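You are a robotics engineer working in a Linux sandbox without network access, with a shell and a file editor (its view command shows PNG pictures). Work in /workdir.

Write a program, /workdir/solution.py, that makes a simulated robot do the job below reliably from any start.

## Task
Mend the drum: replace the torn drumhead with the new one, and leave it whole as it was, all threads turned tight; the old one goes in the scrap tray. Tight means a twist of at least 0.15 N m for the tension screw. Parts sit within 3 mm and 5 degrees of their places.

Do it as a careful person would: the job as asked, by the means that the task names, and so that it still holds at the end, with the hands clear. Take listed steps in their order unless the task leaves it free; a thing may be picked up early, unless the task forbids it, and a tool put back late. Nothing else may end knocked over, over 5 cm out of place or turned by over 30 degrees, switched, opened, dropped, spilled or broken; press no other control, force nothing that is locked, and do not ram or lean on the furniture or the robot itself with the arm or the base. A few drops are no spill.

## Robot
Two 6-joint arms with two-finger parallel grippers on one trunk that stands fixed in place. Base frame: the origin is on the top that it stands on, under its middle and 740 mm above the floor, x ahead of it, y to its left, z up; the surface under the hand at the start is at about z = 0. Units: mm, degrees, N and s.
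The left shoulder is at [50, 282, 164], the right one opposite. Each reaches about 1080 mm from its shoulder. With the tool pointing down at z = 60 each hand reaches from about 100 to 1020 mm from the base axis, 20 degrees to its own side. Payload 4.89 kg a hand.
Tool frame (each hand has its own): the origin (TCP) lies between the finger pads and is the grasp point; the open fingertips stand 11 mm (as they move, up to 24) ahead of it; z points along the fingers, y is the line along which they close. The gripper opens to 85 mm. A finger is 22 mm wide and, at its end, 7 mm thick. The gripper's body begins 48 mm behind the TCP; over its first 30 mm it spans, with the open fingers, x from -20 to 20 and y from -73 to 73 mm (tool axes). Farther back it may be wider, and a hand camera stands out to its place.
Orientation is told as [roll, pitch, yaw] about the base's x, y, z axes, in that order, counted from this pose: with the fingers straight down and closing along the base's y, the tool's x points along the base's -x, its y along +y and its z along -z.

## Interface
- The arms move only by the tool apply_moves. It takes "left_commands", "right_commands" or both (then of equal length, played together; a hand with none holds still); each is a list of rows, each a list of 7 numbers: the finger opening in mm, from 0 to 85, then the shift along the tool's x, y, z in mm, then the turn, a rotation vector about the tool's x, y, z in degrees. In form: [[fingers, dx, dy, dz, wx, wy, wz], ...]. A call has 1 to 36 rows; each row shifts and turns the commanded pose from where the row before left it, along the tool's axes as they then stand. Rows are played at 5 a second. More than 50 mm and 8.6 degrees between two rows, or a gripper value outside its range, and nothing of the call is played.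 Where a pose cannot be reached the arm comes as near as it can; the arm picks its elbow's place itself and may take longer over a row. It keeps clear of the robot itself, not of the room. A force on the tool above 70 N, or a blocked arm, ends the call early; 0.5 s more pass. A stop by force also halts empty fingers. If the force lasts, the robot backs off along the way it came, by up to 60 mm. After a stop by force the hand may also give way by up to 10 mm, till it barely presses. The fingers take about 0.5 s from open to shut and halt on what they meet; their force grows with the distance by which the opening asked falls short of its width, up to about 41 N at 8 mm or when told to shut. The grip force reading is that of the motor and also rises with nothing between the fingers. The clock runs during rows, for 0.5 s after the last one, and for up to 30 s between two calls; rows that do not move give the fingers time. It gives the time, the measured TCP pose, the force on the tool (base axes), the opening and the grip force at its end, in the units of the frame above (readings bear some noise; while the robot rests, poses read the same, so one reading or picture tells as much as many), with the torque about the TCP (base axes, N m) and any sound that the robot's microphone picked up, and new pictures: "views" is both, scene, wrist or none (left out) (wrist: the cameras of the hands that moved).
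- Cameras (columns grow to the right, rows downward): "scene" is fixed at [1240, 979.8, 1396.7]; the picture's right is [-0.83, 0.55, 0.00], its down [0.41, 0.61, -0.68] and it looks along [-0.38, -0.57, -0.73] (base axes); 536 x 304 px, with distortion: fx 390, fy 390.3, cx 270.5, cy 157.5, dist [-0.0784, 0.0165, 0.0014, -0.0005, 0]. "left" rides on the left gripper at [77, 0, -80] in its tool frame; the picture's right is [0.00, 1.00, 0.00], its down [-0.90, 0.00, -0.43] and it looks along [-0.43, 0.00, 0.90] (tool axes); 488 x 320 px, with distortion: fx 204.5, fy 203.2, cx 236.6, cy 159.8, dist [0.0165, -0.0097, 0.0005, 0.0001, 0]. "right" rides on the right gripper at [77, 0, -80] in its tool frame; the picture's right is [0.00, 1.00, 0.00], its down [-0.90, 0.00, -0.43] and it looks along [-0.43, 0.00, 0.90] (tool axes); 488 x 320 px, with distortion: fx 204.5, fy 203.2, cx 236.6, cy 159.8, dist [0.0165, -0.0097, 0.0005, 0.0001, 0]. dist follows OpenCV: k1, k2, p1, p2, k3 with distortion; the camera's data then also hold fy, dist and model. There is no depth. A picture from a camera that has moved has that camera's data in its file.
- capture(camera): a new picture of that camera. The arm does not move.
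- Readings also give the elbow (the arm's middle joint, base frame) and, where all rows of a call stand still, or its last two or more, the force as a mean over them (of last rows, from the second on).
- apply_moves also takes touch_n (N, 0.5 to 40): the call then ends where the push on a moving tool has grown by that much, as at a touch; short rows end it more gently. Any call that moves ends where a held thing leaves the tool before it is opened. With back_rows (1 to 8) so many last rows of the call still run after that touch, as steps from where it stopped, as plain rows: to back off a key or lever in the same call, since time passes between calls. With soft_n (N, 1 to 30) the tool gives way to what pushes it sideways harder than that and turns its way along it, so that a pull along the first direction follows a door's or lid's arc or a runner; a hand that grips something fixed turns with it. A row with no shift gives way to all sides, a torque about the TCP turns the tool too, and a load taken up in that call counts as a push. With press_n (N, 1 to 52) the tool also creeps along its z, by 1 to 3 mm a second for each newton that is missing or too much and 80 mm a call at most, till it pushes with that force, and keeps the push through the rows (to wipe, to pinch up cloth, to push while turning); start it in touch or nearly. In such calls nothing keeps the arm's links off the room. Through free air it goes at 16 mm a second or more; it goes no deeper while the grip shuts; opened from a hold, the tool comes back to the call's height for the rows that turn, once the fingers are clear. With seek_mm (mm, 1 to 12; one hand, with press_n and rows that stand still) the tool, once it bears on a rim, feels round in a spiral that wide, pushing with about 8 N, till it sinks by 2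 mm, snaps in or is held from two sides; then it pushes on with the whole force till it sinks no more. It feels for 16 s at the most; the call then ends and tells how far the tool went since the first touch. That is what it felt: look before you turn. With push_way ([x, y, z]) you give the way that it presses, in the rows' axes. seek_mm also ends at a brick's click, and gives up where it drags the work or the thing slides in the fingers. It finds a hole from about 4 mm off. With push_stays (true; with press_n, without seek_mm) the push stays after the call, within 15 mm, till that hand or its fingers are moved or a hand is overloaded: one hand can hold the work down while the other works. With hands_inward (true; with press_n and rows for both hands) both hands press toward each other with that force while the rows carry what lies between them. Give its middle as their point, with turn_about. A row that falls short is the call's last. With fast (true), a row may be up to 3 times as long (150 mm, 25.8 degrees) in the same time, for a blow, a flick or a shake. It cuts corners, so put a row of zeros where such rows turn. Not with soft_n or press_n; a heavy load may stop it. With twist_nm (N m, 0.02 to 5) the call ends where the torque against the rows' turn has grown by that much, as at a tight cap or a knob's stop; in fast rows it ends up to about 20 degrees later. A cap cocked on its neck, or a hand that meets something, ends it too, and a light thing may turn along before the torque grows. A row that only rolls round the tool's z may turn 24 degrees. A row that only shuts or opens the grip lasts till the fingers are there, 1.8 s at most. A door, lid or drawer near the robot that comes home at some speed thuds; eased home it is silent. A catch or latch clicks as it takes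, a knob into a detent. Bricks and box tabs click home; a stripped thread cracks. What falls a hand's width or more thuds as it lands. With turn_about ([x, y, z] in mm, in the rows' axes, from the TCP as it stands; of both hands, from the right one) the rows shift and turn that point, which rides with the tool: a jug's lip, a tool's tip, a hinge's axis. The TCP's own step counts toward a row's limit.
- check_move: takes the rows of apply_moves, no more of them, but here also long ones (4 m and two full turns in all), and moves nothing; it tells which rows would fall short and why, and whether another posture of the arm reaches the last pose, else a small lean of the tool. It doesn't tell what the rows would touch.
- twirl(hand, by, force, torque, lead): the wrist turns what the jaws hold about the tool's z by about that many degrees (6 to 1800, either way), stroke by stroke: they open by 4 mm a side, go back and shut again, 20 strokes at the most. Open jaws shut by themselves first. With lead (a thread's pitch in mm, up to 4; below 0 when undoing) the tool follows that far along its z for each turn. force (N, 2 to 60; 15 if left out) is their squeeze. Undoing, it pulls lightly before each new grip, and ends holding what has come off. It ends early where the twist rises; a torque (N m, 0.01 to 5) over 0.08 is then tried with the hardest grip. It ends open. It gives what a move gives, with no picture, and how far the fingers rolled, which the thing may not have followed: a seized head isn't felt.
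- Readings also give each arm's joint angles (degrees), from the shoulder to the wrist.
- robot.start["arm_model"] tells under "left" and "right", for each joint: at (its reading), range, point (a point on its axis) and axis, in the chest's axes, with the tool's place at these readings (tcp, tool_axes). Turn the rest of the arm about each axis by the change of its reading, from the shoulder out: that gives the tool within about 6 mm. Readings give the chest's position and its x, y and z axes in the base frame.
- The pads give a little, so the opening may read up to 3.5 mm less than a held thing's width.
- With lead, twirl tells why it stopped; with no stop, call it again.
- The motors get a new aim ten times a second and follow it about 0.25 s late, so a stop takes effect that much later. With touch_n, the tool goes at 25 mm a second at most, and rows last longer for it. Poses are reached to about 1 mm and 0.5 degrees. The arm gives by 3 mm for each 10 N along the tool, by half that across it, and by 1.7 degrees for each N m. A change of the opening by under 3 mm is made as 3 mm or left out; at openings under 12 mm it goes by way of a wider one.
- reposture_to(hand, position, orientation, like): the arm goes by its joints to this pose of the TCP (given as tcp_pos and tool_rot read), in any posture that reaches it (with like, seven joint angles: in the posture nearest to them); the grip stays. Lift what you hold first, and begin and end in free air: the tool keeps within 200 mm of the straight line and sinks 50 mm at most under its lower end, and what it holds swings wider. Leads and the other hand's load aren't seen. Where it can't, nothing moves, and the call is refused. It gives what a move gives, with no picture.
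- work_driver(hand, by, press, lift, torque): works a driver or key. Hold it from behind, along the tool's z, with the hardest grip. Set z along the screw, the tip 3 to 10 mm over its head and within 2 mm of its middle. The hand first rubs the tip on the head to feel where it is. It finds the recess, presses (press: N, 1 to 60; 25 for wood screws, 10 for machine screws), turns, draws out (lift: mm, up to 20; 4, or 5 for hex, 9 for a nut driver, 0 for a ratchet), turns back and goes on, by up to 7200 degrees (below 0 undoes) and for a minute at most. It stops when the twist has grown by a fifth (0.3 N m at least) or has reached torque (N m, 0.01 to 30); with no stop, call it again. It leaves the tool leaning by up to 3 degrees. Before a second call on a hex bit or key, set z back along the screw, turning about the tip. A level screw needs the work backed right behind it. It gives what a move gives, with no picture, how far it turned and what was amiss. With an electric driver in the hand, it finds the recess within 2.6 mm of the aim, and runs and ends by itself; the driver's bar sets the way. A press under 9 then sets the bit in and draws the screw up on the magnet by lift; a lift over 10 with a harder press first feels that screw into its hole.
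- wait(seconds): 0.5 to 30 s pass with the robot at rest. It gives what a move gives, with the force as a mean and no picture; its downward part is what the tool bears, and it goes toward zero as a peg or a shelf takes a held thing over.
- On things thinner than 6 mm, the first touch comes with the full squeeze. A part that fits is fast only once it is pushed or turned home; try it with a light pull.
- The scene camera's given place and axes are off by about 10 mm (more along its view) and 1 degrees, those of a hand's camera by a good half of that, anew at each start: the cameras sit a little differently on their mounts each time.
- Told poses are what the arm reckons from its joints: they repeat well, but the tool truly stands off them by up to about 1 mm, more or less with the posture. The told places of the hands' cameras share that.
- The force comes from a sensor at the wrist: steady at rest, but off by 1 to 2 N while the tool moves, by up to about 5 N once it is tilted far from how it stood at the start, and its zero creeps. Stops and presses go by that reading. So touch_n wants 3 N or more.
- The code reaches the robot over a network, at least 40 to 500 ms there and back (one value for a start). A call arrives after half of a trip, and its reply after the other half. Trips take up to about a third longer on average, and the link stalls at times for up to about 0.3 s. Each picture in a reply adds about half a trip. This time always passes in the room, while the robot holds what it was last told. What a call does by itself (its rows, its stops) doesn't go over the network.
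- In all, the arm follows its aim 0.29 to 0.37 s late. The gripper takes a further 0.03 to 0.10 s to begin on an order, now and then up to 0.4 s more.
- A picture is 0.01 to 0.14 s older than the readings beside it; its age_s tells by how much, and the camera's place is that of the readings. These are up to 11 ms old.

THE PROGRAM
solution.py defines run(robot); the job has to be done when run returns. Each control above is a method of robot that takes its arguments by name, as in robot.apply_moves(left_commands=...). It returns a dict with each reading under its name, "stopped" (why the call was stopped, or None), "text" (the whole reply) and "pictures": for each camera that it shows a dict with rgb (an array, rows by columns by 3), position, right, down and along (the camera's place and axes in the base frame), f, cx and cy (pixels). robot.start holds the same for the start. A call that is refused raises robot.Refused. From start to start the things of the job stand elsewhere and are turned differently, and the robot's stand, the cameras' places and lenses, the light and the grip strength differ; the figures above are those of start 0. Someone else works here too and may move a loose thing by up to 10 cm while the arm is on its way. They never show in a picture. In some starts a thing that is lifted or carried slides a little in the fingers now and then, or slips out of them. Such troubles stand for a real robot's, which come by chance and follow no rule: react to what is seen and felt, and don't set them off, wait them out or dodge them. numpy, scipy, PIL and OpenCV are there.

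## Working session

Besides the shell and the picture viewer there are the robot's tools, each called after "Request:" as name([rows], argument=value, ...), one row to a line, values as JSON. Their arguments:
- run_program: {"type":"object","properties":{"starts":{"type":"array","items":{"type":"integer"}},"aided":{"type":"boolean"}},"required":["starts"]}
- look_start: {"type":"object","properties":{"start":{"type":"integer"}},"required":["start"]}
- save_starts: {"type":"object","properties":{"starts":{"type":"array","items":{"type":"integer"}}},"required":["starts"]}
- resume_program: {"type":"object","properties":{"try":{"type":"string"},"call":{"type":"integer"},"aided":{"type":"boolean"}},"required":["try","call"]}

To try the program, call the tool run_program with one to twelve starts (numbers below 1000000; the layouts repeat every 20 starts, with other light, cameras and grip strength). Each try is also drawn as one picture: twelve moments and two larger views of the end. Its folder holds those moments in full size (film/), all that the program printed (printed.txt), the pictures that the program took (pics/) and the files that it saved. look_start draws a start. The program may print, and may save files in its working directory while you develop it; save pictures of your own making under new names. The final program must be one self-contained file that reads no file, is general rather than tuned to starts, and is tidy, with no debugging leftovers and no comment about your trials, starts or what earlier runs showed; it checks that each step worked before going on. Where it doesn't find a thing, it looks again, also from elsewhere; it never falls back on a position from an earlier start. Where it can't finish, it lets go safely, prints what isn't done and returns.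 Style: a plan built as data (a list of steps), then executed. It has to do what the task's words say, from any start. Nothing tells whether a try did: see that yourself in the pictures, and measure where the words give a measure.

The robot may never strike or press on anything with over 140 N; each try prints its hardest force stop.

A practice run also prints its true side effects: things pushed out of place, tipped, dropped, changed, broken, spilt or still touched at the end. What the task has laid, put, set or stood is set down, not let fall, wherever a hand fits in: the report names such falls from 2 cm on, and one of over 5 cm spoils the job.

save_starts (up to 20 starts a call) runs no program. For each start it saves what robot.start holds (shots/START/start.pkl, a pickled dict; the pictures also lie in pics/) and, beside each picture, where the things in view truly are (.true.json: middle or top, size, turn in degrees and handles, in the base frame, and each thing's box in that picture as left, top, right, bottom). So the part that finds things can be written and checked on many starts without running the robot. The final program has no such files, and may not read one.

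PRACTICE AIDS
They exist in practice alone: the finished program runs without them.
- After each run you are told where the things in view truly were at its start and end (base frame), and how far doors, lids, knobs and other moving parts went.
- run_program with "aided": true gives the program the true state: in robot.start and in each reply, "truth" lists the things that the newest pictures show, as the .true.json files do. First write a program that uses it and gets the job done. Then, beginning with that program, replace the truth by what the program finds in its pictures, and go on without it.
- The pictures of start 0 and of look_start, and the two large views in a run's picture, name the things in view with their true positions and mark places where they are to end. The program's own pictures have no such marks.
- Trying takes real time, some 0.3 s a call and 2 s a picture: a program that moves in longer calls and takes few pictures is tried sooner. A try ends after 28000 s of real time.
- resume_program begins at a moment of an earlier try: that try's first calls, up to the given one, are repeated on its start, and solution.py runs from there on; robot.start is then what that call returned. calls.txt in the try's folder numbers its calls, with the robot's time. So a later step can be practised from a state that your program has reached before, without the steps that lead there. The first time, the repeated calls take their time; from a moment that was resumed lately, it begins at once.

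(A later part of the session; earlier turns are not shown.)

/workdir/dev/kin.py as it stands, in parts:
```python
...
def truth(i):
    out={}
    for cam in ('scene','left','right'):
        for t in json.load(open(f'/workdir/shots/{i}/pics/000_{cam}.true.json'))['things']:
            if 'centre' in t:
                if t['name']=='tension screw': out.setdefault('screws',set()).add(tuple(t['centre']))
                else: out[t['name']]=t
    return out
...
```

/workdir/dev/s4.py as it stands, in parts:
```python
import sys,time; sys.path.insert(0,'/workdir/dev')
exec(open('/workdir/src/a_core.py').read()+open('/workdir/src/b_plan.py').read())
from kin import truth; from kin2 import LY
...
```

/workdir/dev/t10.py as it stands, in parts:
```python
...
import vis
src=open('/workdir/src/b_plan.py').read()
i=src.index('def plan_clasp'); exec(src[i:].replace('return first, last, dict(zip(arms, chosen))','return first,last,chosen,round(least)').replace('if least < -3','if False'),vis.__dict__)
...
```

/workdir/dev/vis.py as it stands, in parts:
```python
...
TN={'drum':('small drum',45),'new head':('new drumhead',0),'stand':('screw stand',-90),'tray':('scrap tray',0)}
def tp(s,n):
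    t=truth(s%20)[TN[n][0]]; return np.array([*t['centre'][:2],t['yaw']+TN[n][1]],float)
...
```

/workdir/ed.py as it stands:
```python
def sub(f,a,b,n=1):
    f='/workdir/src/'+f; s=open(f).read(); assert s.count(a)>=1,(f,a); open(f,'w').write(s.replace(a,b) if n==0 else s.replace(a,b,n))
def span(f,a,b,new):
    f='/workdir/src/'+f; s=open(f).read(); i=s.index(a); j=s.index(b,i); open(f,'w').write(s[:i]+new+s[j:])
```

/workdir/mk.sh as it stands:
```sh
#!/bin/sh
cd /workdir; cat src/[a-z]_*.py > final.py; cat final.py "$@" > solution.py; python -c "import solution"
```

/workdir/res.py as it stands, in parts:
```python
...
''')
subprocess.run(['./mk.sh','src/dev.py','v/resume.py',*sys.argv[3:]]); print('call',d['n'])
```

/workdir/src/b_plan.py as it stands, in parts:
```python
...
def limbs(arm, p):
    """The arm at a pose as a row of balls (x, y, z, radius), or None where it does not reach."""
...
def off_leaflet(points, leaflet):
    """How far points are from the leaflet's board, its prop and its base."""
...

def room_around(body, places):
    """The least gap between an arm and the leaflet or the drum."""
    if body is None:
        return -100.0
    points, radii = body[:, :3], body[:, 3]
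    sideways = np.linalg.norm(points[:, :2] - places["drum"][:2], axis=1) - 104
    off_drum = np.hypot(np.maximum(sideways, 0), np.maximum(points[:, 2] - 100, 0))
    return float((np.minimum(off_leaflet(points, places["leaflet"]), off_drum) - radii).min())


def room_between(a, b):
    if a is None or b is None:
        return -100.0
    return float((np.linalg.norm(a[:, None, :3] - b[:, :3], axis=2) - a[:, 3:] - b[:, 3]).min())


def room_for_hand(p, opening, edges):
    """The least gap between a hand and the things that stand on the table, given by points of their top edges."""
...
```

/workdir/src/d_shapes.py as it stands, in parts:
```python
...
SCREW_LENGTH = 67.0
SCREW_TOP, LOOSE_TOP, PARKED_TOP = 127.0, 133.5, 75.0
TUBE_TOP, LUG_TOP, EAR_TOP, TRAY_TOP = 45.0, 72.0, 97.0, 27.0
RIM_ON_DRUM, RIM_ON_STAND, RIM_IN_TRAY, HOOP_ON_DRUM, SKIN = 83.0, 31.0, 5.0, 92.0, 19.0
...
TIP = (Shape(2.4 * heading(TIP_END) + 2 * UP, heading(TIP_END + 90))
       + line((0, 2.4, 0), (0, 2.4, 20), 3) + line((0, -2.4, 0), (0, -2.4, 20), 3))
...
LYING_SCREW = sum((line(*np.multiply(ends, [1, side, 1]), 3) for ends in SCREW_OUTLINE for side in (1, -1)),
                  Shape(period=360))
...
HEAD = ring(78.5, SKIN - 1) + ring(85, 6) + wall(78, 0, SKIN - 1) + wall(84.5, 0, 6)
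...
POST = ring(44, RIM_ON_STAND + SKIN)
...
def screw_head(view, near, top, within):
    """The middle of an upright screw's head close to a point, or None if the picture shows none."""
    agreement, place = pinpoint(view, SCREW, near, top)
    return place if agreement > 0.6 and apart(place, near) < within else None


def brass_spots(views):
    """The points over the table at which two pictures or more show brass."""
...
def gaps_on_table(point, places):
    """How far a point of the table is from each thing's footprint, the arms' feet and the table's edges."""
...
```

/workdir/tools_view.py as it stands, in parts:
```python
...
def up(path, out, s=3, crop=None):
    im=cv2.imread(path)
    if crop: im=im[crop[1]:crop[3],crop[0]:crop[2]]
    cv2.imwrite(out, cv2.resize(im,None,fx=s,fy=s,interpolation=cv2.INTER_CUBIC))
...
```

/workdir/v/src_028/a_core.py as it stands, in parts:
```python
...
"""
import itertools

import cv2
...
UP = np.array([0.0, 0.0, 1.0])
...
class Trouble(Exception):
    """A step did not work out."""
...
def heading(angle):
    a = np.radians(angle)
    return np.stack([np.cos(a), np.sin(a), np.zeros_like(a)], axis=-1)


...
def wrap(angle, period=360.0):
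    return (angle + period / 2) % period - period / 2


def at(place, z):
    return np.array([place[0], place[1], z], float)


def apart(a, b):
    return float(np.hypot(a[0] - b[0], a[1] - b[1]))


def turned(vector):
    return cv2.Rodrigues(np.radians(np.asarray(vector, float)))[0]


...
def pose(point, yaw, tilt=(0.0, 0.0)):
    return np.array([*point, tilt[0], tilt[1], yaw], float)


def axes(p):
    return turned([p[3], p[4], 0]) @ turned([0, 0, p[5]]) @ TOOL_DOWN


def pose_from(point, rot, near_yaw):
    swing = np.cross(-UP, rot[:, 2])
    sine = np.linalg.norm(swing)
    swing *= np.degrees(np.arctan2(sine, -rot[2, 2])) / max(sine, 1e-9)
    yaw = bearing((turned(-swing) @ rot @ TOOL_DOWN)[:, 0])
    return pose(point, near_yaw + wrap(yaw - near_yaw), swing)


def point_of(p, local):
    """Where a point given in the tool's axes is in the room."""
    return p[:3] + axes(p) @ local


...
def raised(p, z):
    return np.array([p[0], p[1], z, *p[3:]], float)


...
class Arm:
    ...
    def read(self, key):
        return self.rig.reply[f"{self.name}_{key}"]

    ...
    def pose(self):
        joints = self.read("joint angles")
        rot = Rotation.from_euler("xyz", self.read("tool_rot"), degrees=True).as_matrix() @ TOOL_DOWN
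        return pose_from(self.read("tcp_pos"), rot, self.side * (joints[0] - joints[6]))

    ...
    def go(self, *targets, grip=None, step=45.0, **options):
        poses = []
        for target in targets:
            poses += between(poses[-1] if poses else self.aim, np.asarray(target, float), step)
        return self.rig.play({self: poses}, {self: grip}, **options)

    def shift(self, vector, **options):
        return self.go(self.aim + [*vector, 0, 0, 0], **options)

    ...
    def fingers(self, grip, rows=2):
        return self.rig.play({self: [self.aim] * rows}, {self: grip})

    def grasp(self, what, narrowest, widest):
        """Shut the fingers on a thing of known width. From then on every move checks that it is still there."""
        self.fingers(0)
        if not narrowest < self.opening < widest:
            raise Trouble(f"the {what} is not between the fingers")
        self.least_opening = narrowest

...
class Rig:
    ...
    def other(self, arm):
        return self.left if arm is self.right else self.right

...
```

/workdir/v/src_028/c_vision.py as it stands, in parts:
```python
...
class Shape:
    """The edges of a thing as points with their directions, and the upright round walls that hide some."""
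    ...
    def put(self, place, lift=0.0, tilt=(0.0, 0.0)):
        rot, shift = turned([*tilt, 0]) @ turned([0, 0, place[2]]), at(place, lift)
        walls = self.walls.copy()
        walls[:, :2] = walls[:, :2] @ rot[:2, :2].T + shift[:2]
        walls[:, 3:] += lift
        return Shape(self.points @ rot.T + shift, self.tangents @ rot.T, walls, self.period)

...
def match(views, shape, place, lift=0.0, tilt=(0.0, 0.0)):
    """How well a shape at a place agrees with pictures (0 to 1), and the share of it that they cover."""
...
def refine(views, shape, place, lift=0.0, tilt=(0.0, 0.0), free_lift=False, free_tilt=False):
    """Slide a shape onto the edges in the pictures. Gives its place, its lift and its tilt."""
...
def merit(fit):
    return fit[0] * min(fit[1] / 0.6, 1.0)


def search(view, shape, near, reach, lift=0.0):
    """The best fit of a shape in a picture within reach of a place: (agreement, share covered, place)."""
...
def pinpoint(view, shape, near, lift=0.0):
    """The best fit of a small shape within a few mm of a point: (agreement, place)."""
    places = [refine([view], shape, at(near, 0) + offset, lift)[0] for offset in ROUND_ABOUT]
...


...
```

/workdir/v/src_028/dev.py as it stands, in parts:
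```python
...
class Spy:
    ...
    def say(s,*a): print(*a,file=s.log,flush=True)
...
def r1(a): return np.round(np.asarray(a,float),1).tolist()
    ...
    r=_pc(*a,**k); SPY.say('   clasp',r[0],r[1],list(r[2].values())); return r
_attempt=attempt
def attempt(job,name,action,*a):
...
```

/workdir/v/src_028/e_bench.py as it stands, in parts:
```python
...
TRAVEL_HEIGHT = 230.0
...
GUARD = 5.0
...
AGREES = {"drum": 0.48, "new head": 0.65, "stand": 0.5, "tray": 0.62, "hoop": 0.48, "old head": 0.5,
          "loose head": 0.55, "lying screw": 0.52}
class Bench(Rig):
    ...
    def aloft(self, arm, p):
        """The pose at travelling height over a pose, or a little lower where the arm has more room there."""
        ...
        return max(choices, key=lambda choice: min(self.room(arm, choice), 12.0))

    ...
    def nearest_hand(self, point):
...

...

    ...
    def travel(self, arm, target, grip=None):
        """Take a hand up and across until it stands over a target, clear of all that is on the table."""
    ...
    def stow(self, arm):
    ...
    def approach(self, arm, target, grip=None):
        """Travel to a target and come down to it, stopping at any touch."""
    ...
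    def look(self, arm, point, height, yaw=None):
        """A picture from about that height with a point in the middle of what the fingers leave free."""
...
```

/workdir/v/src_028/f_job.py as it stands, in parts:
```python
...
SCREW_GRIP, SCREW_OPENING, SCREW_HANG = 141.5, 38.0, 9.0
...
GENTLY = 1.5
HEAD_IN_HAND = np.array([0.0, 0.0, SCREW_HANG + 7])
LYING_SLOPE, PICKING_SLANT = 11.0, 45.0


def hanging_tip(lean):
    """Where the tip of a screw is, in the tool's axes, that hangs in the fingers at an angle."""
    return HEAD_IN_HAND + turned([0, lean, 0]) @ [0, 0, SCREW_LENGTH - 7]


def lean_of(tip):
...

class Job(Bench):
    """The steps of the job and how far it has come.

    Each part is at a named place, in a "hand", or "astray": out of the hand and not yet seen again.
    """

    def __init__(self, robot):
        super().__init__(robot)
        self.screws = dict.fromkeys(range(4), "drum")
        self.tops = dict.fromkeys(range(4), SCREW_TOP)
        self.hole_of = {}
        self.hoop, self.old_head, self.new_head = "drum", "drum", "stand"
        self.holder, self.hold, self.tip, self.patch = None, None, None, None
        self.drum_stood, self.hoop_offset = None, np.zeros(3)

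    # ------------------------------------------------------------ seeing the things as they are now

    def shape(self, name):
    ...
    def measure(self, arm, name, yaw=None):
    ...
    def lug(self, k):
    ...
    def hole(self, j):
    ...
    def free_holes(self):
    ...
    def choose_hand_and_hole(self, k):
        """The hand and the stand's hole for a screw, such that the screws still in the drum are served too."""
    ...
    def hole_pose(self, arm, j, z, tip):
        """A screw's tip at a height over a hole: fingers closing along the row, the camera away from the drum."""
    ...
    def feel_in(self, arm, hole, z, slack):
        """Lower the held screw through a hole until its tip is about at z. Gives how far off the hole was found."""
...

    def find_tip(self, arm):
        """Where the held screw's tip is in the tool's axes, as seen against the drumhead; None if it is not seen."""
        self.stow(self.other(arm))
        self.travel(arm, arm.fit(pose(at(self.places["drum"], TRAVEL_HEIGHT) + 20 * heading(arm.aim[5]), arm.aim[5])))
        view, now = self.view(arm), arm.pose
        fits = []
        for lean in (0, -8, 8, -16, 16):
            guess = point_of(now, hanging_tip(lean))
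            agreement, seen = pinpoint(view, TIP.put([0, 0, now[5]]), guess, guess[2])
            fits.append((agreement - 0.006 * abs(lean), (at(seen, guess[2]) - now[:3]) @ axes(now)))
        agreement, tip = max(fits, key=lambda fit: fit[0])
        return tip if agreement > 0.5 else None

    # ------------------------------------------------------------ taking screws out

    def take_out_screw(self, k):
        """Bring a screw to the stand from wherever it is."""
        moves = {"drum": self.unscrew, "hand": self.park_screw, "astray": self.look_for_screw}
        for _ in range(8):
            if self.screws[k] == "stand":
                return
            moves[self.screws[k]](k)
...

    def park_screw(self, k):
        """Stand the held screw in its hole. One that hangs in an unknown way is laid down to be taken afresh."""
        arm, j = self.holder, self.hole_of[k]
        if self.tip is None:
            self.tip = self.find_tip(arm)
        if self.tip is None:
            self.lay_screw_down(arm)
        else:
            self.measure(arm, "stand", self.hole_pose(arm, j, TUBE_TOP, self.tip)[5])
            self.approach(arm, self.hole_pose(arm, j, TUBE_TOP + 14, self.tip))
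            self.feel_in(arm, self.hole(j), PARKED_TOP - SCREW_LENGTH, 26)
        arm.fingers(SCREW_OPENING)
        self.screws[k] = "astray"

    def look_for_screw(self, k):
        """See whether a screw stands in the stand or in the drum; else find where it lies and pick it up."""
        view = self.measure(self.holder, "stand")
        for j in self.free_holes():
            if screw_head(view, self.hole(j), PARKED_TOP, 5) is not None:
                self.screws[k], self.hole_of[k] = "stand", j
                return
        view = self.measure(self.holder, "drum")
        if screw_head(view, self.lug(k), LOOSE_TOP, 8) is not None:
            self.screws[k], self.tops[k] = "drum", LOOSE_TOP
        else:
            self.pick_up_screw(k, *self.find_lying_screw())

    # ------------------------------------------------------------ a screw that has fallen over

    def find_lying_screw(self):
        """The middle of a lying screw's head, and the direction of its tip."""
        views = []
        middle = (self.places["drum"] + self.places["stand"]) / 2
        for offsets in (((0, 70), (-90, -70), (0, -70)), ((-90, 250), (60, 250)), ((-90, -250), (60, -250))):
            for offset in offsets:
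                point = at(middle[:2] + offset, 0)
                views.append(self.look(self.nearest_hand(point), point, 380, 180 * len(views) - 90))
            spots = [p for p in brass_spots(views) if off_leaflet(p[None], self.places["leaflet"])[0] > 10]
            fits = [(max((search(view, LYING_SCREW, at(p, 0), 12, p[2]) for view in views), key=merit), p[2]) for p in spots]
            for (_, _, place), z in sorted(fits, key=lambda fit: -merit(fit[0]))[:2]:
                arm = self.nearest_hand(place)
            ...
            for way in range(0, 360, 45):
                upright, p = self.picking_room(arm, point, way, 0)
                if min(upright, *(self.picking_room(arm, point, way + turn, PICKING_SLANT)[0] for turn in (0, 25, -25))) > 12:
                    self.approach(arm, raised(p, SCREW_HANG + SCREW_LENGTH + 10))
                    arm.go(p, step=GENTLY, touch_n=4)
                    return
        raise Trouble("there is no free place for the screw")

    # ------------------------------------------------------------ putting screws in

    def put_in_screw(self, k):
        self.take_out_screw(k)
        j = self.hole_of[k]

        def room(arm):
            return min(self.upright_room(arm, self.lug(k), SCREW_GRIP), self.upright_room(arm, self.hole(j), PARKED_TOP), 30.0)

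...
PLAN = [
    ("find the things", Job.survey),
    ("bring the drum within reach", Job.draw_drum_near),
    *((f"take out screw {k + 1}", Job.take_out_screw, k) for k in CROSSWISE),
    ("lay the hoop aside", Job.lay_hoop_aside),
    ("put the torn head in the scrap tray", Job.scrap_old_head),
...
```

```bash
cd /workdir && python - <<'E'
from ed import *
sub('a_core.py','import itertools\n','import collections\nimport itertools\n')
sub('f_job.py','''LYING_SLOPE, PICKING_SLANT = 11.0, 45.0

''','''LYING_SLOPE = 11.0

# The ways to take a lying screw: how far from the middle of its head, how wide it is there, and the
# hand's yaw from the screw's direction, its slant along the screw and its roll about it.
Pick = collections.namedtuple("Pick", "along width turn slant roll")
STANDING_UP, PLAIN_PICK = Pick(0, 25, 180, 45, 0), Pick(0, 25, 180, 0, 0)
PICKS = [Pick(along, width, turn, slant, roll)
         for along, width, rolls in ((0, 25, (0, 20, -20)), (20, 11, (0, 18, -18)), (37, 5, (0, 10, -10)), (50, 5, (0,)))
         for turn, slant, roll in itertools.product((180, 0), (0, 25, -20), rolls)]

''')
sub('f_job.py','''class Job(Bench):''','''def picking_pose(arm, head, way, pick):
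    """The pose in which a hand takes a screw that lies with its head at a point and its tip in a direction."""
    point, yaw = head + pick.along * (heading(way) - np.tan(np.radians(LYING_SLOPE)) * UP), way + pick.turn
    rot = turned(pick.roll * heading(way)) @ axes(pose(point, yaw)) @ turned([0, pick.slant, 0])
    return arm.fit(pose_from(point - rot @ HEAD_IN_HAND, rot, yaw))


class Job(Bench):''')
sub('f_job.py','''        self.drum_stood, self.hoop_offset = None, np.zeros(3)
''','''        self.drum_stood, self.hoop_offset = None, np.zeros(3)
        self.failed_picks = []
''')
span('f_job.py','    def find_tip(','    # ------------------------------------------------------------ taking screws out','''    def find_tip(self, arm, expected=0.0):
        """Where the held screw's tip is in the tool's axes, as seen against the drumhead; None if it is not seen."""
        def fit(lean):
            guess = point_of(now, hanging_tip(lean))
            agreement, seen = pinpoint(view, TIP.put([0, 0, now[5]], 0, lean * heading(now[5] + 90)[:2]), guess, guess[2])
            return agreement - 0.006 * abs(lean - expected), (at(seen, guess[2]) - now[:3]) @ axes(now)

        self.stow(self.other(arm))
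        for yaw in arm.aim[5] + np.array([0, 50]):
            aside = (20 + 1.2 * expected) * heading(yaw)
            self.travel(arm, arm.fit(pose(at(self.places["drum"], TRAVEL_HEIGHT) + aside, yaw)))
            view, now = self.view(arm), arm.pose
            tip = max((fit(expected + more) for more in (0, -8, 8, -16, 16)), key=lambda found: found[0])[1]
            agreement, tip = fit(lean_of(tip))
            if agreement > 0.5:
                return tip
        return None

''')
span('f_job.py','    def park_screw(','    # ------------------------------------------------------------ putting screws in','''    def park_screw(self, k):
        """Stand the held screw in its hole. One that hangs in an unknown way is laid down to be taken afresh."""
        arm, j = self.holder, self.hole_of[k]
        if self.tip is None:
            self.tip = self.find_tip(arm)
        if self.tip is None:
            return self.lay_screw_down(k, PLAIN_PICK)
        self.measure(arm, "stand", self.hole_pose(arm, j, TUBE_TOP, self.tip)[5])
        self.approach(arm, self.hole_pose(arm, j, TUBE_TOP + 14, self.tip))
        self.feel_in(arm, self.hole(j), PARKED_TOP - SCREW_LENGTH, 26)
        arm.fingers(SCREW_OPENING)
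        self.screws[k] = "astray"

    def look_for_screw(self, k):
        """See whether a screw stands in the stand or in the drum; else find where it lies and pick it up."""
        left_at = at(self.holder.aim, 0)
        view = self.measure(self.holder, "stand")
        for j in self.free_holes():
            if screw_head(view, self.hole(j), PARKED_TOP, 5) is not None:
                self.screws[k], self.hole_of[k] = "stand", j
                return
        view = self.measure(self.holder, "drum")
        if screw_head(view, self.lug(k), LOOSE_TOP, 8) is not None:
            self.screws[k], self.tops[k] = "drum", LOOSE_TOP
        else:
            self.pick_up_screw(k, *self.find_lying_screw(left_at))

    # ------------------------------------------------------------ a screw that has fallen over

    def find_lying_screw(self, near):
        """The middle of a lying screw's head, and the direction of its tip."""
        known = [at(self.lug(k), SCREW_TOP - 6) for k, where in self.screws.items() if where == "drum"]
        known += [at(self.hole(j), PARKED_TOP - 10) for j in range(4) if j not in self.free_holes()]
        middle = at(self.places["drum"] + self.places["stand"], 0) / 2
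        around = [middle + [x, y, 0] for y in (0, 200, -200) for x in (-70, 70)]
        views, lies = [], [(0.3, None)]
        for count, point in enumerate([near, near, near, *around]):
            views.append(self.look(self.nearest_hand(point), point, 380, 120 * count))
            for brass in brass_spots(views) if count else ():
                if off_leaflet(brass[None], self.places["leaflet"])[0] < 10:
                    continue
                if all(np.linalg.norm(brass - other) > 22 for other in known):
                    fit = max((search(view, LYING_SCREW, at(brass, 0), 12, brass[2]) for view in views), key=merit)
                    if merit(fit) > 0.3:
                        known.append(brass)
                        lies.append(self.inspect_screw(fit[2], brass[2]))
                    if lies[-1][0] > AGREES["lying screw"]:
                        return lies[-1][1]
        lie = max(lies, key=lambda lie: lie[0])[1]
        if lie is None:
            raise Trouble("the fallen screw was not found")
        return lie

    def inspect_screw(self, place, z):
        """Look from both sides at what may be a lying screw. Gives the agreement, and how it lies."""
        arm = self.nearest_hand(place)
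        views = [self.look(arm, at(place, z), max(TRAVEL_HEIGHT, z + 150), place[2] + turn) for turn in (90, -90)]
        place = max((search(view, LYING_SCREW, place, 12, z) for view in views), key=merit)[2]
        place, z, _ = refine(views, LYING_SCREW, place, z, free_lift=True)
        return match(views, LYING_SCREW, place, z)[0], (at(place, z), place[2])

    def top_edges(self, above):
        """Points along the edges of all that stands on the table and is higher than that."""
        shapes = [self.shape(name).put(self.places[name]) for name in ("drum", "stand", "tray")]
        shapes.append((POST if self.new_head == "drum" else self.shape("new head")).put(self.places["new head"]))
        if self.old_head == "tray":
            shapes.append(HEAD.put(self.places["old head"], RIM_IN_TRAY))
        points = sum(shapes, Shape()).points
        return points[points[:, 2] > above]

    def picking_room(self, arm, head, way, pick, edges):
        p = picking_pose(arm, head, way, pick)
        room = room_for_hand(p, pick.width + 12, edges[np.linalg.norm(edges - head, axis=1) < 200])
        return min(room, self.room(arm, p), self.room(arm, self.aloft(arm, p))) if room > -6 else room - 100

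    def choose_pick(self, k, head, way):
        """The hand and the pick for a lying screw: one that can stand it up, or else the plainest that has room."""
        def worth(choice):
            arm, pick = choice
            effort = 0.03 * (pick.along + abs(pick.slant)) + 0.1 * abs(pick.roll) + 0.2 * (arm is not parker)
            failures = sum(apart(head, point) < 30 and (pick.along, pick.roll) == (old.along, old.roll)
                           for point, old in self.failed_picks)
            return min(self.picking_room(arm, head, way, pick, edges), 6.0) - effort - 3 * failures

        parker, edges = self.choose_hand_and_hole(k)[0], self.top_edges(head[2] - 5)
        if worth((parker, STANDING_UP)) > 1:
            return parker, STANDING_UP
        return max(itertools.product(self.arms, PICKS), key=worth)

    def pick_up_screw(self, k, head, way):
        """Take a lying screw. Unless the hand can then stand it up, it is laid down where there is more room."""
        arm, pick = self.choose_pick(k, head, way)
        p = picking_pose(arm, head, way, pick)
        self.holder, self.hole_of[k] = arm, self.choose_hand_and_hole(k)[1]
        self.failed_picks.append((head, pick))
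        self.stow(self.other(arm))
        self.approach(arm, raised(p, p[2] + 12), pick.width + 12)
        if not arm.go(raised(p, p[2] - 3), step=GENTLY, touch_n=4):
            arm.shift([0, 0, 0.5])
        arm.grasp("screw", pick.width / 4, 30.0)
        self.screws[k], self.tip = "hand", None
        if not arm.shift([0, 0, 40], step=5, touch_n=GUARD):
            raise Trouble("the screw is caught where it lies")
        self.failed_picks.pop()
        if pick == STANDING_UP:
            self.tip = self.find_tip(arm, 90 - LYING_SLOPE - pick.slant)
        if self.tip is None:
            self.lay_screw_down(k, pick)

    def lay_screw_down(self, k, pick):
        """Lower the held screw onto the bare table, turned so that it can be stood up from there."""
        arm, parker, edges = self.holder, self.choose_hand_and_hole(k)[0], self.top_edges(0)
        points = [np.array([x, y, 12.5]) for x in np.arange(300, 660, 30) for y in np.arange(-480, 500, 30)]
        points = [point for point in points if min(gaps_on_table(point, self.places).values()) > 70]
        points.sort(key=lambda point: apart(point, self.places["stand"]))
        for point, way in itertools.product(points, range(0, 360, 45)):
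            needs = [(arm, point, way, pick), *((parker, point, way + turn, STANDING_UP) for turn in (0, 25, -25))]
            if all(self.picking_room(*need, edges) > 12 for need in needs):
                p = picking_pose(arm, point, way, pick)
                self.approach(arm, raised(p, p[2] + SCREW_LENGTH))
                arm.go(raised(p, p[2] - 4), step=GENTLY, touch_n=4)
                arm.fingers(arm.opening + 14)
                self.screws[k] = "astray"
                return
        raise Trouble("there is no free place for the screw")

''')
E
./mk.sh && cd dev && cat > t20.py <<'E'
from vis import *
def job(s,phase):
    j=Job(Rb); j.places={n:tp(s,n) for n in TN}; t=truth(s%20)
    lf=[v for k,v in t.items() if 'leaf' in k]
    j.places['leaflet']=np.array([lf[0]['centre'][0],lf[0]['centre'][1],lf[0]['yaw']-90.]) if lf else np.array([200.,j.places['drum'][1],0])
    j.places['leaflet'][2]=wrap(j.places['leaflet'][2],180)
    j.hole_of={k:k for k in range(4)}
    j.screws={0:'astray',1:'stand',2:'stand',3:'drum'}
    if phase: j.new_head,j.old_head='drum','tray'; j.places['old head']=j.places['tray']
    return j
def one(s):
    rng=np.random.default_rng(s); j=job(s,s%2); E=j.top_edges(7); out=[]
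    while len(out)<12:
        c=j.hole(rng.integers(4)) if rng.random()<.6 else (j.places['stand']+j.places['drum'])/2
        head=at(c[:2]+rng.normal(0,55,2),12.5); way=rng.uniform(0,360)
        ok=all(np.linalg.norm(E[:,:2]-(head+a*heading(way))[:2],axis=1).min()>r for a,r in((0,13),(15,5.5),(25,3),(33,3),(41,3),(50,3),(58,3)))
        g=gaps_on_table(head,j.places)
        if not ok or g['drum']<-15 or g['tray']<0 or g['leaflet']<12 or g['new head']<-40: continue
        t=time.time(); arm,p=j.choose_pick(0,head,way); out.append((s,arm.name[0],tuple(p),round(j.picking_room(arm,head,way,p,E),1),round(time.time()-t,1),{k:round(v) for k,v in g.items() if v<30}))
    return out
if __name__=='__main__':
    R=sum(ProcessPoolExecutor(2).map(one,range(20)),[])
    print(collections.Counter(r[2] for r in R)); print(max(r[4] for r in R))
    for r in R:
        if r[3]<2: print(r)
E
time python t20.py
```

```text
Counter({(0, 25, 180, 0, 0): 41, (0, 25, 180, 45, 0): 29, (0, 25, 180, -20, 0): 17, (0, 25, 0, 0, 0): 11, (0, 25, 0, -20, 0): 10, (20, 11, 180, 0, 0): 9, (0, 25, 180, 0, 20): 8, (0, 25, 180, 25, 0): 7, (37, 5, 180, 0, 0): 6, (37, 5, 0, 25, 0): 6, (20, 11, 180, -20, -18): 6, (50, 5, 180, 0, 0): 6, (50, 5, 0, 25, 0): 5, (20, 11, 180, 0, 18): 5, (0, 25, 0, 0, -20): 5, (20, 11, 180, 0, -18): 5, (0, 25, 180, -20, -20): 4, (37, 5, 180, -20, 0): 3, (0, 25, 0, 25, 0): 3, (37, 5, 180, 0, -10): 3, (0, 25, 180, 25, 20): 3, (50, 5, 180, -20, 0): 3, (20, 11, 0, 0, -18): 3, (20, 11, 180, -20, 18): 3, (20, 11, 0, -20, 0): 3, (37, 5, 180, 0, 10): 3, (0, 25, 0, 0, 20): 3, (20, 11, 180, 25, 0): 2, (0, 25, 0, -20, 20): 2, (0, 25, 0, 25, -20): 2, (37, 5, 0, 25, 10): 2, (20, 11, 0, 0, 0): 2, (20, 11, 0, 25, -18): 2, (0, 25, 180, -20, 20): 2, (0, 25, 180, 25, -20): 2, (0, 25, 180, 0, -20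): 2, (0, 25, 0, -20, -20): 2, (20, 11, 0, 25, 0): 1, (37, 5, 180, -20, -10): 1, (20, 11, 0, 0, 18): 1, (37, 5, 180, 25, 0): 1, (20, 11, 0, -20, -18): 1, (20, 11, 0, 25, 18): 1, (37, 5, 0, 25, -10): 1, (50, 5, 0, 0, 0): 1, (0, 25, 0, 25, 20): 1, (20, 11, 180, -20, 0): 1})
0.5
(0, 'l', (0, 25, 180, -20, -20), -115.7, 0.1, {'drum': 18, 'stand': 2})
(0, 'l', (50, 5, 0, 25, 0), 1.8, 0.2, {'drum': 11})
(0, 'l', (20, 11, 180, 0, 18), -0.7, 0.1, {'stand': 13})
(1, 'l', (0, 25, 0, 25, -20), -1.3, 0.1, {'stand': 9})
(2, 'l', (0, 25, 180, 25, 0), 1.2, 0.2, {'stand': 3})
(3, 'r', (0, 25, 180, 0, 20), -108.6, 0.1, {'drum': 20, 'stand': 17})
(3, 'r', (0, 25, 0, -20, 0), -0.1, 0.3, {'tray': 18})
(3, 'r', (0, 25, 0, 0, -20), -107.6, 0.1, {'stand': 10, 'tray': 13})
(3, 'r', (0, 25, 0, 0, 0), -2.9, 0.1, {'stand': 4, 'tray': 24})
(3, 'r', (20, 11, 0, 0, 18), 1.8, 0.1, {'stand': 2})
(3, 'r', (50, 5, 180, -20, 0), -5.2, 0.1, {'drum': 17, 'stand': 8})
(4, 'l', (0, 25, 180, 25, 20), -115.3, 0.1, {'drum': 9})
(4, 'l', (37, 5, 0, 25, 10), -2.5, 0.1, {})
(4, 'l', (0, 25, 180, 0, 0), -0.2, 0.1, {'stand': 22})
(4, 'l', (0, 25, 0, 0, -20), -9.4, 0.1, {'drum': 21})
(5, 'l', (0, 25, 180, 25, 0), -5.2, 0.1, {'stand': 19})
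(5, 'l', (20, 11, 0, 25, -18), -107.7, 0.1, {'drum': 6, 'stand': 29})
(5, 'l', (0, 25, 180, -20, -20), -114.7, 0.1, {'drum': 17})
(6, 'l', (0, 25, 180, 25, -20), -115.9, 0.1, {'drum': -2})
(6, 'l', (20, 11, 0, 0, -18), 0.2, 0.1, {'stand': 0})
(6, 'l', (0, 25, 180, 0, -20), -119.6, 0.1, {'drum': 3})
(7, 'l', (20, 11, 180, -20, -18), -4.2, 0.1, {'stand': 22})
(8, 'l', (20, 11, 180, -20, 18), -121.3, 0.1, {'drum': 0})
(8, 'l', (20, 11, 180, 0, -18), -110.3, 0.1, {'drum': 1})
(9, 'r', (20, 11, 180, -20, -18), -112.2, 0.1, {'drum': 29, 'stand': 12})
(10, 'l', (0, 25, 180, -20, 0), 1.5, 0.2, {'stand': 26})
(10, 'l', (50, 5, 0, 25, 0), -1.2, 0.1, {'stand': 4})
(10, 'l', (50, 5, 180, 0, 0), -3.2, 0.1, {'drum': -3})
(11, 'l', (20, 11, 0, 25, 18), 1.8, 0.1, {'drum': 12})
(11, 'l', (37, 5, 0, 25, -10), -2.8, 0.1, {'drum': 17})
(11, 'l', (0, 25, 180, -20, 20), -117.2, 0.1, {'drum': 19, 'stand': 22})
(12, 'l', (0, 25, 180, -20, 0), -116.9, 0.1, {'drum': 19})
(12, 'l', (0, 25, 0, -20, -20), -4.5, 0.1, {'stand': 10})
(12, 'l', (0, 25, 0, -20, 0), -114.6, 0.1, {'drum': 28})
(12, 'l', (20, 11, 0, -20, 0), -114.4, 0.1, {'drum': 25})
(12, 'l', (0, 25, 0, -20, -20), -4.6, 0.1, {'drum': 25})
(12, 'r', (0, 25, 180, 25, 0), -1.9, 0.1, {'drum': 25})
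(12, 'l', (20, 11, 0, 0, 0), -4.8, 0.1, {'stand': 4})
(13, 'l', (20, 11, 0, 25, -18), -2.0, 0.1, {'stand': 9})
(13, 'l', (20, 11, 180, 0, 18), -1.2, 0.1, {})
(14, 'l', (20, 11, 180, -20, 18), -2.4, 0.1, {'drum': 6})
(14, 'l', (20, 11, 180, 0, 18), -115.2, 0.1, {'drum': 21})
(14, 'l', (0, 25, 180, -20, 0), -5.2, 0.1, {'drum': 12})
(14, 'l', (0, 25, 180, -20, -20), -114.6, 0.1, {'drum': 10})
(14, 'l', (0, 25, 0, -20, 20), -3.2, 0.1, {'stand': 29})
(14, 'l', (20, 11, 180, -20, 18), -107.9, 0.1, {'drum': 8})
(14, 'l', (0, 25, 180, 25, 0), -114.5, 0.1, {'drum': 28})
(14, 'l', (0, 25, 0, -20, 0), -115.6, 0.1, {'stand': 8})
(15, 'l', (0, 25, 0, 25, 20), -1.3, 0.1, {'stand': 4})
(15, 'l', (37, 5, 180, 0, 10), -121.5, 0.1, {'drum': -4})
(16, 'l', (0, 25, 180, 25, -20), -122.0, 0.1, {'drum': -3})
(16, 'l', (0, 25, 180, 0, 20), -121.1, 0.1, {'drum': 5, 'stand': 20})
(16, 'l', (37, 5, 180, 0, -10), -106.4, 0.1, {'stand': 17, 'tray': 22})
(16, 'l', (0, 25, 180, 0, 20), -120.8, 0.1, {'drum': 17, 'stand': 14})
(17, 'l', (0, 25, 180, 0, -20), -4.5, 0.1, {'drum': 25})
(17, 'l', (0, 25, 180, 25, 0), -118.1, 0.1, {'drum': 1})
(18, 'l', (0, 25, 0, 0, -20), 0.5, 0.1, {'stand': 22})
(19, 'l', (20, 11, 180, 0, -18), -2.9, 0.1, {})
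(19, 'l', (37, 5, 180, 0, -10), -0.8, 0.2, {'tray': 19})
(19, 'l', (50, 5, 0, 25, 0), -2.1, 0.1, {'stand': -1})
(19, 'l', (20, 11, 180, 0, -18), -114.3, 0.1, {'drum': 7})
(19, 'l', (20, 11, 0, 0, -18), 0.4, 0.1, {})
real	0m24.953s
user	0m48.413s
sys	0m0.056s
```

```bash
cd /workdir && python - <<'E'
from ed import *
span('f_job.py','# The ways to take a lying screw','def hanging_tip','''# A way to take a lying screw: how far from the middle of its head, how far short of its axis, and how wide it
# is there; the hand's yaw from the screw's direction, its roll about the screw, and its slant.
Pick = collections.namedtuple("Pick", "along short width turn roll slant")
STANDING_UP, PLAIN_PICK = Pick(0, 0, 25, 180, 0, 45), Pick(0, 0, 25, 180, 0, 0)
PICK_KINDS = (
    ((0, 0, 25), (0,), (0, 20, -20)), ((0, 0, 28), (25, -25), (0,)),
    ((0, 10, 17), (90,), (0,)), ((0, 10, 25), (60, 120), (0,)),
    ((20, 0, 11), (0,), (0, 18, -18)), ((37, 0, 5), (0,), (0, 10, -10)), ((50, 0, 5), (0,), (0,)),
)
PICKS = [Pick(*where, turn + flip, roll, slant) for where, turns, rolls in PICK_KINDS
         for turn, flip, roll, slant in itertools.product(turns, (180, 0), rolls, (0, 20, 40, -20))]


''')
sub('f_job.py','point - rot @ HEAD_IN_HAND, rot, yaw))','point - rot @ (HEAD_IN_HAND + pick.short * UP), rot, yaw))')
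sub('f_job.py','''            effort = 0.03 * (pick.along + abs(pick.slant)) + 0.1 * abs(pick.roll) + 0.2 * (arm is not parker)
            failures = sum(apart(head, point) < 30 and (pick.along, pick.roll) == (old.along, old.roll)
                           for point, old in self.failed_picks)
''','''            effort = np.abs([pick.along, pick.short, wrap(pick.turn, 90), pick.roll, pick.slant]) @ [4, 10, 6, 10, 2]
            failures = sum(apart(head, point) < 30 and pick[:3] == old[:3] for point, old in self.failed_picks)
''')
sub('f_job.py','- effort - 3 * failures','- effort / 100 - 3 * failures')
sub('f_job.py','''        return min(room, self.room(arm, p), self.room(arm, self.aloft(arm, p))) if room > -6 else room - 100
''','''        if room < -6:
            return room - 50
        return min(room, self.room(arm, p, low=True), self.room(arm, self.aloft(arm, p)))
''') if False else None
E
./mk.sh && cd dev && sed -i 's/Counter(r\[2\] for/Counter(r[2][:3] for/; s/if r\[3\]<2/if r[3]<1/' t20.py && time python t20.py
```

```text
Counter({(0, 0, 25): 109, (0, 10, 17): 61, (20, 0, 11): 27, (0, 10, 25): 23, (50, 0, 5): 8, (0, 0, 28): 6, (37, 0, 5): 6})
1.0
(0, 'l', (0, 10, 17, 270, 0, 0), -113.2, 0.1, {'drum': 18, 'stand': 2})
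(3, 'l', (50, 0, 5, 0, 0, 40), -107.8, 0.1, {'drum': 20, 'stand': 17})
(3, 'r', (0, 10, 17, 270, 0, 0), -2.4, 0.2, {'stand': 10, 'tray': 13})
(3, 'l', (50, 0, 5, 180, 0, -20), -5.2, 0.1, {'drum': 17, 'stand': 8})
(5, 'l', (20, 0, 11, 0, -18, 40), -4.4, 0.1, {'drum': 6, 'stand': 29})
(5, 'r', (0, 10, 17, 270, 0, -20), -1.7, 0.2, {'drum': 17})
(6, 'l', (20, 0, 11, 0, -18, 0), 0.2, 0.2, {'stand': 0})
(6, 'r', (0, 10, 17, 270, 0, -20), -5.0, 0.1, {'drum': 3})
(8, 'l', (0, 10, 17, 270, 0, -20), -112.5, 0.1, {'drum': 0})
(8, 'r', (0, 10, 17, 90, 0, 40), -3.1, 0.1, {'drum': 1})
(9, 'r', (0, 10, 17, 90, 0, 0), -4.2, 0.1, {'drum': 29, 'stand': 12})
(10, 'l', (50, 0, 5, 180, 0, 0), -3.2, 0.2, {'drum': -3})
(11, 'l', (0, 10, 25, 240, 0, 0), -10.9, 0.2, {'drum': 19, 'stand': 22})
(12, 'l', (0, 10, 25, 60, 0, 20), -2.3, 0.2, {'drum': 19})
(12, 'l', (0, 10, 25, 60, 0, -20), -3.5, 0.2, {'drum': 28})
(12, 'r', (0, 10, 25, 300, 0, -20), -3.9, 0.2, {'drum': 25})
(12, 'r', (0, 0, 25, 0, -20, -20), -4.6, 0.1, {'drum': 25})
(12, 'l', (0, 10, 25, 240, 0, -20), -1.7, 0.2, {'stand': 4})
(14, 'l', (20, 0, 11, 180, 18, -20), -2.4, 0.2, {'drum': 6})
(14, 'r', (0, 10, 25, 240, 0, 20), -1.2, 0.1, {'drum': 21})
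(14, 'r', (0, 10, 25, 60, 0, 20), -2.1, 0.2, {'drum': 12})
(14, 'l', (0, 10, 25, 60, 0, 20), -4.2, 0.1, {'drum': 8})
(14, 'r', (0, 10, 17, 90, 0, 20), -0.2, 0.2, {'drum': 28})
(15, 'l', (0, 10, 25, 300, 0, 20), -3.3, 0.1, {'drum': -4})
(16, 'l', (0, 10, 17, 270, 0, -20), -109.0, 0.1, {'drum': -3})
(16, 'l', (0, 10, 25, 300, 0, 40), -113.1, 0.1, {'drum': 5, 'stand': 20})
(16, 'r', (0, 10, 25, 240, 0, 40), -110.5, 0.1, {'drum': 17, 'stand': 14})
(17, 'l', (0, 0, 25, 180, -20, 0), -4.5, 0.2, {'drum': 25})
(19, 'l', (20, 0, 11, 180, -18, 0), -2.9, 0.1, {})
(19, 'r', (0, 10, 17, 270, 0, -20), -3.4, 0.2, {'drum': 7})
real	0m42.707s
user	1m24.663s
sys	0m0.052s
```

```bash
cd /workdir && python - <<'E'
from ed import *
span('f_job.py','    def picking_room(','    def choose_pick(','''    def picking_room(self, arm, head, way, pick, edges):
        p = picking_pose(arm, head, way, pick)
        body = limbs(arm, p)
        if body is None or self.room(arm, self.aloft(arm, p)) < 2:
            return -100.0
        by_leaflet = off_leaflet(body[:, :3], self.places["leaflet"]) - body[:, 3]
        return min(room_for_hand(p, pick.width + 12, edges[np.linalg.norm(edges - head, axis=1) < 220]), *by_leaflet)

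''')
E
./mk.sh && cd dev && time python t20.py
```

```text
Counter({(0, 0, 25): 107, (0, 10, 17): 62, (20, 0, 11): 28, (0, 10, 25): 22, (0, 0, 28): 8, (37, 0, 5): 7, (50, 0, 5): 6})
0.9
(0, 'l', (0, 10, 17, 270, 0, 0), -13.2, 0.8, {'drum': 18, 'stand': 2})
(3, 'l', (50, 0, 5, 0, 0, 40), -7.8, 0.8, {'drum': 20, 'stand': 17})
(3, 'r', (0, 10, 17, 270, 0, 0), -2.4, 0.7, {'stand': 10, 'tray': 13})
(3, 'l', (50, 0, 5, 180, 0, -20), -5.2, 0.8, {'drum': 17, 'stand': 8})
(5, 'l', (20, 0, 11, 0, -18, 40), -4.4, 0.8, {'drum': 6, 'stand': 29})
(5, 'r', (0, 10, 17, 270, 0, -20), -1.7, 0.8, {'drum': 17})
(6, 'l', (20, 0, 11, 0, -18, 0), 0.2, 0.8, {'stand': 0})
(6, 'r', (0, 10, 17, 270, 0, -20), -5.0, 0.8, {'drum': 3})
(8, 'l', (0, 10, 17, 270, 0, -20), -12.5, 0.8, {'drum': 0})
(8, 'r', (0, 10, 17, 90, 0, 40), -3.1, 0.8, {'drum': 1})
(9, 'r', (0, 10, 17, 90, 0, 0), -4.2, 0.8, {'drum': 29, 'stand': 12})
(10, 'l', (37, 0, 5, 180, 0, 0), -0.6, 0.8, {'drum': -3})
(11, 'l', (0, 10, 25, 60, 0, 0), -1.6, 0.8, {'drum': 19, 'stand': 22})
(12, 'r', (0, 10, 25, 240, 0, 0), -1.5, 0.7, {'drum': 19})
(12, 'r', (0, 10, 25, 300, 0, 0), -0.5, 0.7, {'drum': 25})
(12, 'l', (0, 10, 25, 240, 0, -20), -1.7, 0.9, {'stand': 4})
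(14, 'l', (20, 0, 11, 180, 18, -20), -2.4, 0.9, {'drum': 6})
(14, 'r', (0, 10, 25, 240, 0, 20), -1.2, 0.9, {'drum': 21})
(14, 'r', (0, 10, 25, 60, 0, 20), -2.1, 0.9, {'drum': 12})
(14, 'l', (0, 10, 25, 60, 0, 20), -4.2, 0.9, {'drum': 8})
(14, 'r', (0, 10, 17, 90, 0, 20), -0.2, 0.8, {'drum': 28})
(15, 'l', (0, 10, 25, 300, 0, 20), -3.1, 0.8, {'drum': -4})
(16, 'r', (0, 10, 17, 270, 0, -20), -9.0, 0.9, {'drum': -3})
(16, 'l', (0, 10, 25, 300, 0, 40), -13.1, 0.8, {'drum': 5, 'stand': 20})
(16, 'l', (0, 10, 25, 240, 0, 40), -10.5, 0.7, {'drum': 17, 'stand': 14})
(19, 'l', (20, 0, 11, 180, -18, 0), -2.9, 0.8, {})
(19, 'r', (0, 10, 17, 270, 0, -20), -3.4, 0.8, {'drum': 7})
real	1m26.984s
user	2m48.013s
sys	0m0.084s
```

```bash
cd /workdir/dev && cat > t21.py <<'E'
from t20 import *
s=14; rng=np.random.default_rng(s); j=job(s,s%2); E=j.top_edges(7); print(j.places)
d=j.places['drum']
for ang in (20,90,200):
  for way in (0,45,90,135):
    head=at(d+130*heading(d[2]+ang),12.5); R=[]
    for arm in j.arms:
        for pk in PICKS:
            p=picking_pose(arm,head,d[2]+ang+way,pk); b=limbs(arm,p)
            R.append((round(room_for_hand(p,pk.width+12,E),1),None if b is None else round((off_leaflet(b[:,:3],j.places['leaflet'])-b[:,3]).min()),round(j.room(arm,j.aloft(arm,p))),arm.name,tuple(pk)))
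    R.sort(key=lambda r:-r[0]); print(ang,way,head,R[:3])
E
python t21.py
```

```text
{'drum': array([537., -86.,  99.]), 'new head': array([ 410., -338.,   88.]), 'stand': array([453.,  98.,  11.]), 'tray': array([461., 266.,  92.]), 'leaflet': array([197., -88.,   2.])}
20 0 [473.97  27.7   12.5 ] [(1.5, 124, 161, 'left', (20, 0, 11, 180, 0, 0)), (1.5, 59, 90, 'right', (20, 0, 11, 180, 0, 0)), (1.4, 93, 158, 'left', (20, 0, 11, 180, -18, 0))]
20 45 [473.97  27.7   12.5 ] [(1.8, 122, 147, 'left', (0, 10, 25, 300, 0, 20)), (1.8, 64, 90, 'right', (0, 10, 25, 300, 0, 20)), (-0.5, 48, 150, 'left', (20, 0, 11, 180, -18, -20))]
20 90 [473.97  27.7   12.5 ] [(11.4, -28, 92, 'left', (37, 0, 5, 0, 10, 40)), (11.4, None, -100, 'right', (37, 0, 5, 0, 10, 40)), (9.2, -14, 114, 'left', (50, 0, 5, 0, 0, 40))]
20 135 [473.97  27.7   12.5 ] [(0.8, 124, 158, 'left', (0, 10, 25, 60, 0, 0)), (0.8, 60, 88, 'right', (0, 10, 25, 60, 0, 0)), (-0.4, -2, 102, 'left', (0, 10, 25, 300, 0, 40))]
90 0 [ 408.6  -106.34   12.5 ] [(65.4, -25, 69, 'left', (50, 0, 5, 180, 0, -20)), (65.4, -36, 79, 'right', (50, 0, 5, 180, 0, -20)), (57.4, -40, 81, 'left', (50, 0, 5, 0, 0, 40))]
90 45 [ 408.6  -106.34   12.5 ] [(39.3, 26, 13, 'left', (37, 0, 5, 180, 10, -20)), (39.3, -22, 100, 'right', (37, 0, 5, 180, 10, -20)), (31.4, 34, -25, 'left', (37, 0, 5, 180, 0, -20))]
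90 90 [ 408.6  -106.34   12.5 ] [(15.1, 24, 62, 'left', (0, 10, 17, 90, 0, -20)), (15.1, 11, 112, 'right', (0, 10, 17, 90, 0, -20)), (13.7, -40, 83, 'left', (0, 10, 17, 270, 0, 40))]
90 135 [ 408.6  -106.34   12.5 ] [(14.1, 30, 38, 'left', (0, 10, 25, 60, 0, -20)), (14.1, 13, 107, 'right', (0, 10, 25, 60, 0, -20)), (13.2, 24, 93, 'left', (0, 0, 28, 25, 0, -20))]
200 0 [ 600.03 -199.7    12.5 ] [(70.9, None, -100, 'left', (50, 0, 5, 180, 0, -20)), (70.9, -31, -3, 'right', (50, 0, 5, 180, 0, -20)), (61.8, None, -100, 'left', (50, 0, 5, 0, 0, 40))]
200 45 [ 600.03 -199.7    12.5 ] [(50.7, None, -100, 'left', (50, 0, 5, 180, 0, -20)), (50.7, -38, -13, 'right', (50, 0, 5, 180, 0, -20)), (49.8, None, -100, 'left', (50, 0, 5, 0, 0, 40))]
200 90 [ 600.03 -199.7    12.5 ] [(22.2, None, -100, 'left', (0, 10, 25, 120, 0, -20)), (22.2, -21, 5, 'right', (0, 10, 25, 120, 0, -20)), (20.6, None, -100, 'left', (0, 10, 17, 90, 0, -20))]
200 135 [ 600.03 -199.7    12.5 ] [(27.3, None, -100, 'left', (0, 10, 25, 60, 0, -20)), (27.3, -19, 6, 'right', (0, 10, 25, 60, 0, -20)), (22.7, None, -100, 'left', (0, 10, 25, 240, 0, 40))]
```

```bash
cd /workdir && python - <<'E'
from ed import *
span('f_job.py','    def picking_room(','    def choose_pick(','''    def picking_room(self, arm, head, way, pick, edges):
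        p = picking_pose(arm, head, way, pick)
        body = limbs(arm, p)
        if body is None or self.room(arm, self.aloft(arm, p)) < 2 or room_by_leaflet(body, self.places) < 2:
            return -100.0
        return room_for_hand(p, pick.width + 12, edges[np.linalg.norm(edges - head, axis=1) < 220])

''')
span('b_plan.py','def room_around(','def room_between(','''def room_by_leaflet(body, places):
    return float((off_leaflet(body[:, :3], places["leaflet"]) - body[:, 3]).min())


def room_around(body, places):
    """The least gap between an arm and the leaflet or the drum."""
    if body is None:
        return -100.0
    sideways = np.linalg.norm(body[:, :2] - places["drum"][:2], axis=1) - 104
    off_drum = np.hypot(np.maximum(sideways, 0), np.maximum(body[:, 2] - 100, 0)) - body[:, 3]
    return min(room_by_leaflet(body, places), float(off_drum.min()))


''')
sub('f_job.py','''        return max(itertools.product(self.arms, PICKS), key=worth)
''','''        best = max(itertools.product(self.arms, PICKS), key=worth)
        if worth(best) < -25:
            raise Trouble("no hand has room at the fallen screw")
        return best
''')
s=open('src/dev.py').read()
s=s.replace("_attempt=attempt","""_cp=Job.choose_pick
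def cp(self,k,head,way):
    arm,p=_cp(self,k,head,way); SPY.say('   PICK',r1(head),round(way),arm.name,tuple(p),'room',round(self.picking_room(arm,head,way,p,self.top_edges(head[2]-5)),1)); return arm,p
Job.choose_pick=cp
_is=Job.inspect_screw
def ins(self,place,z):
    r=_is(self,place,z); SPY.say('   INSPECT',r1(place),z,'->',round(r[0],2),r1(r[1][0]),round(r[1][1])); return r
Job.inspect_screw=ins
_ftip=Job.find_tip
def ftip(self,*a):
    t=_ftip(self,*a); SPY.say('   TIP',None if t is None else (r1(t),round(lean_of(t)))); return t
Job.find_tip=ftip
_attempt=attempt""")
open('src/dev.py','w').write(s)
E
cat > v/exp_a.py <<'E'

def begin(job): job.screws[0]='astray'; job.holder=job.left; job.robot.n=316
PLAN[:]=[('begin',begin),PLAN[0]]
E
python res.py 028_start34 'put in screw 1' v/exp_a.py
```

```text
call 306
```

Request:
resume_program(try="028_start34", call=316, aided=true)

```text
start 34: the program ran to its end; ended at 1542 s after 322 calls; force stops 0; side effects: tom leaflet is still touched; picture: runs/029_start34/film.png
truly, at the start (base frame, mm): small drum middle [537.0, -86.0, 50.0], turned 54.0 degrees; new drumhead middle [410.0, -338.0, 40.0], turned 88.0 degrees; drum hoop middle [537.0, -86.0, 102.0], turned 54.0 degrees; tension screw middle [522.0, 9.0, 94.0], turned 54.0 degrees; tension screw middle [442.0, -101.0, 94.0], turned 54.0 degrees; tension screw middle [552.0, -180.0, 94.0], turned 54.0 degrees; tension screw middle [632.0, -70.0, 94.0], turned 54.0 degrees; torn drumhead middle [537.0, -86.0, 92.0], turned 54.0 degrees; scrap tray top [461.0, 266.0, 5.0], turned 92.0 degrees; scrap tray middle [461.0, 266.0, 14.0], turned 92.0 degrees; screw stand middle [453.0, 98.0, 23.0], turned 101.0 degrees; drumhead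 stand middle [410.0, -338.0, 24.0], turned 88.0 degrees
truly, at the end (base frame, mm): small drum middle [538.0, -85.0, 50.0], turned 53.0 degrees; new drumhead middle [539.0, -85.0, 92.0], turned 92.0 degrees; drum hoop middle [541.0, -86.0, 102.0], turned 48.0 degrees; tension screw middle [479.0, 102.0, 41.0], turned -75.0 degrees; tension screw middle [431.0, 93.0, 41.0], turned -64.0 degrees; tension screw middle [525.0, 111.0, 41.0], turned -66.0 degrees; tension screw middle [474.0, -76.0, 135.0], turned -159.0 degrees; torn drumhead middle [460.0, 270.0, 14.0], turned 52.0 degrees; scrap tray top [461.0, 266.0, 5.0], turned 92.0 degrees; drum leaflet middle [185.0, -137.0, 133.0], turned 91.0 degrees; drumhead stand middle [410.0, -338.0, 24.0], turned 88.0 degrees
put in screw 1: the screw is not between the fingers
put in screw 1: the left hand met something on its way down
put in screw 1: the screw is not between the fingers
put in screw 1: the screw is not between the fingers
put in screw 1: the left arm was stopped on its way
Traceback (most recent call last):
  File "solution.py", line 1734, in run
    try: _run(SPY)
         ~~~~^^^^^
  File "solution.py", line 1660, in run
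    attempt(job, "let go", Job.give_up)
    ~~~~~~~^^^^^^^^^^^^^^^^^^^^^^^^^^^^
  File "solution.py", line 1725, in attempt
    pickle.dump(dict(n=S.n,state={k:(getattr(v,'name',v) if k=='holder' else v) for k,v in job.__dict__.items() if k not in('robot','reply','left','right','arms','mounts')},mounts=[job.mounts[x] for x in job.arms]),open('state_'+name.replace(' ','_')+'.pkl','wb'))
    ~~~~~~~~~~~^^^^^^^^^^^^^^^^^^^^^^^^^^^^^^^^^^^^^^^^^^^^^^^^^^^^^^^^^^^^^^^^^^^^^^^^^^^^^^^^^^^^^^^^^^^^^^^^^^^^^^^^^^^^^^^^^^^^^^^^^^^^^^^^^^^^^^^^^^^^^^^^^^^^^^^^^^^^^^^^^^^^^^^^^^^^^^^^^^^^^^^^^^^^^^^^^^^^^^^^^^^^^^^^^^^^^^^^^^^^^^^^^^^^^^^^^^^^^^^^^^^^^^^^^
_pickle.PicklingError: Can't pickle <class '<run_path>.Pick'>: import of module '<run_path>' failed
time 1542.2 calls 638 cpu 53
```

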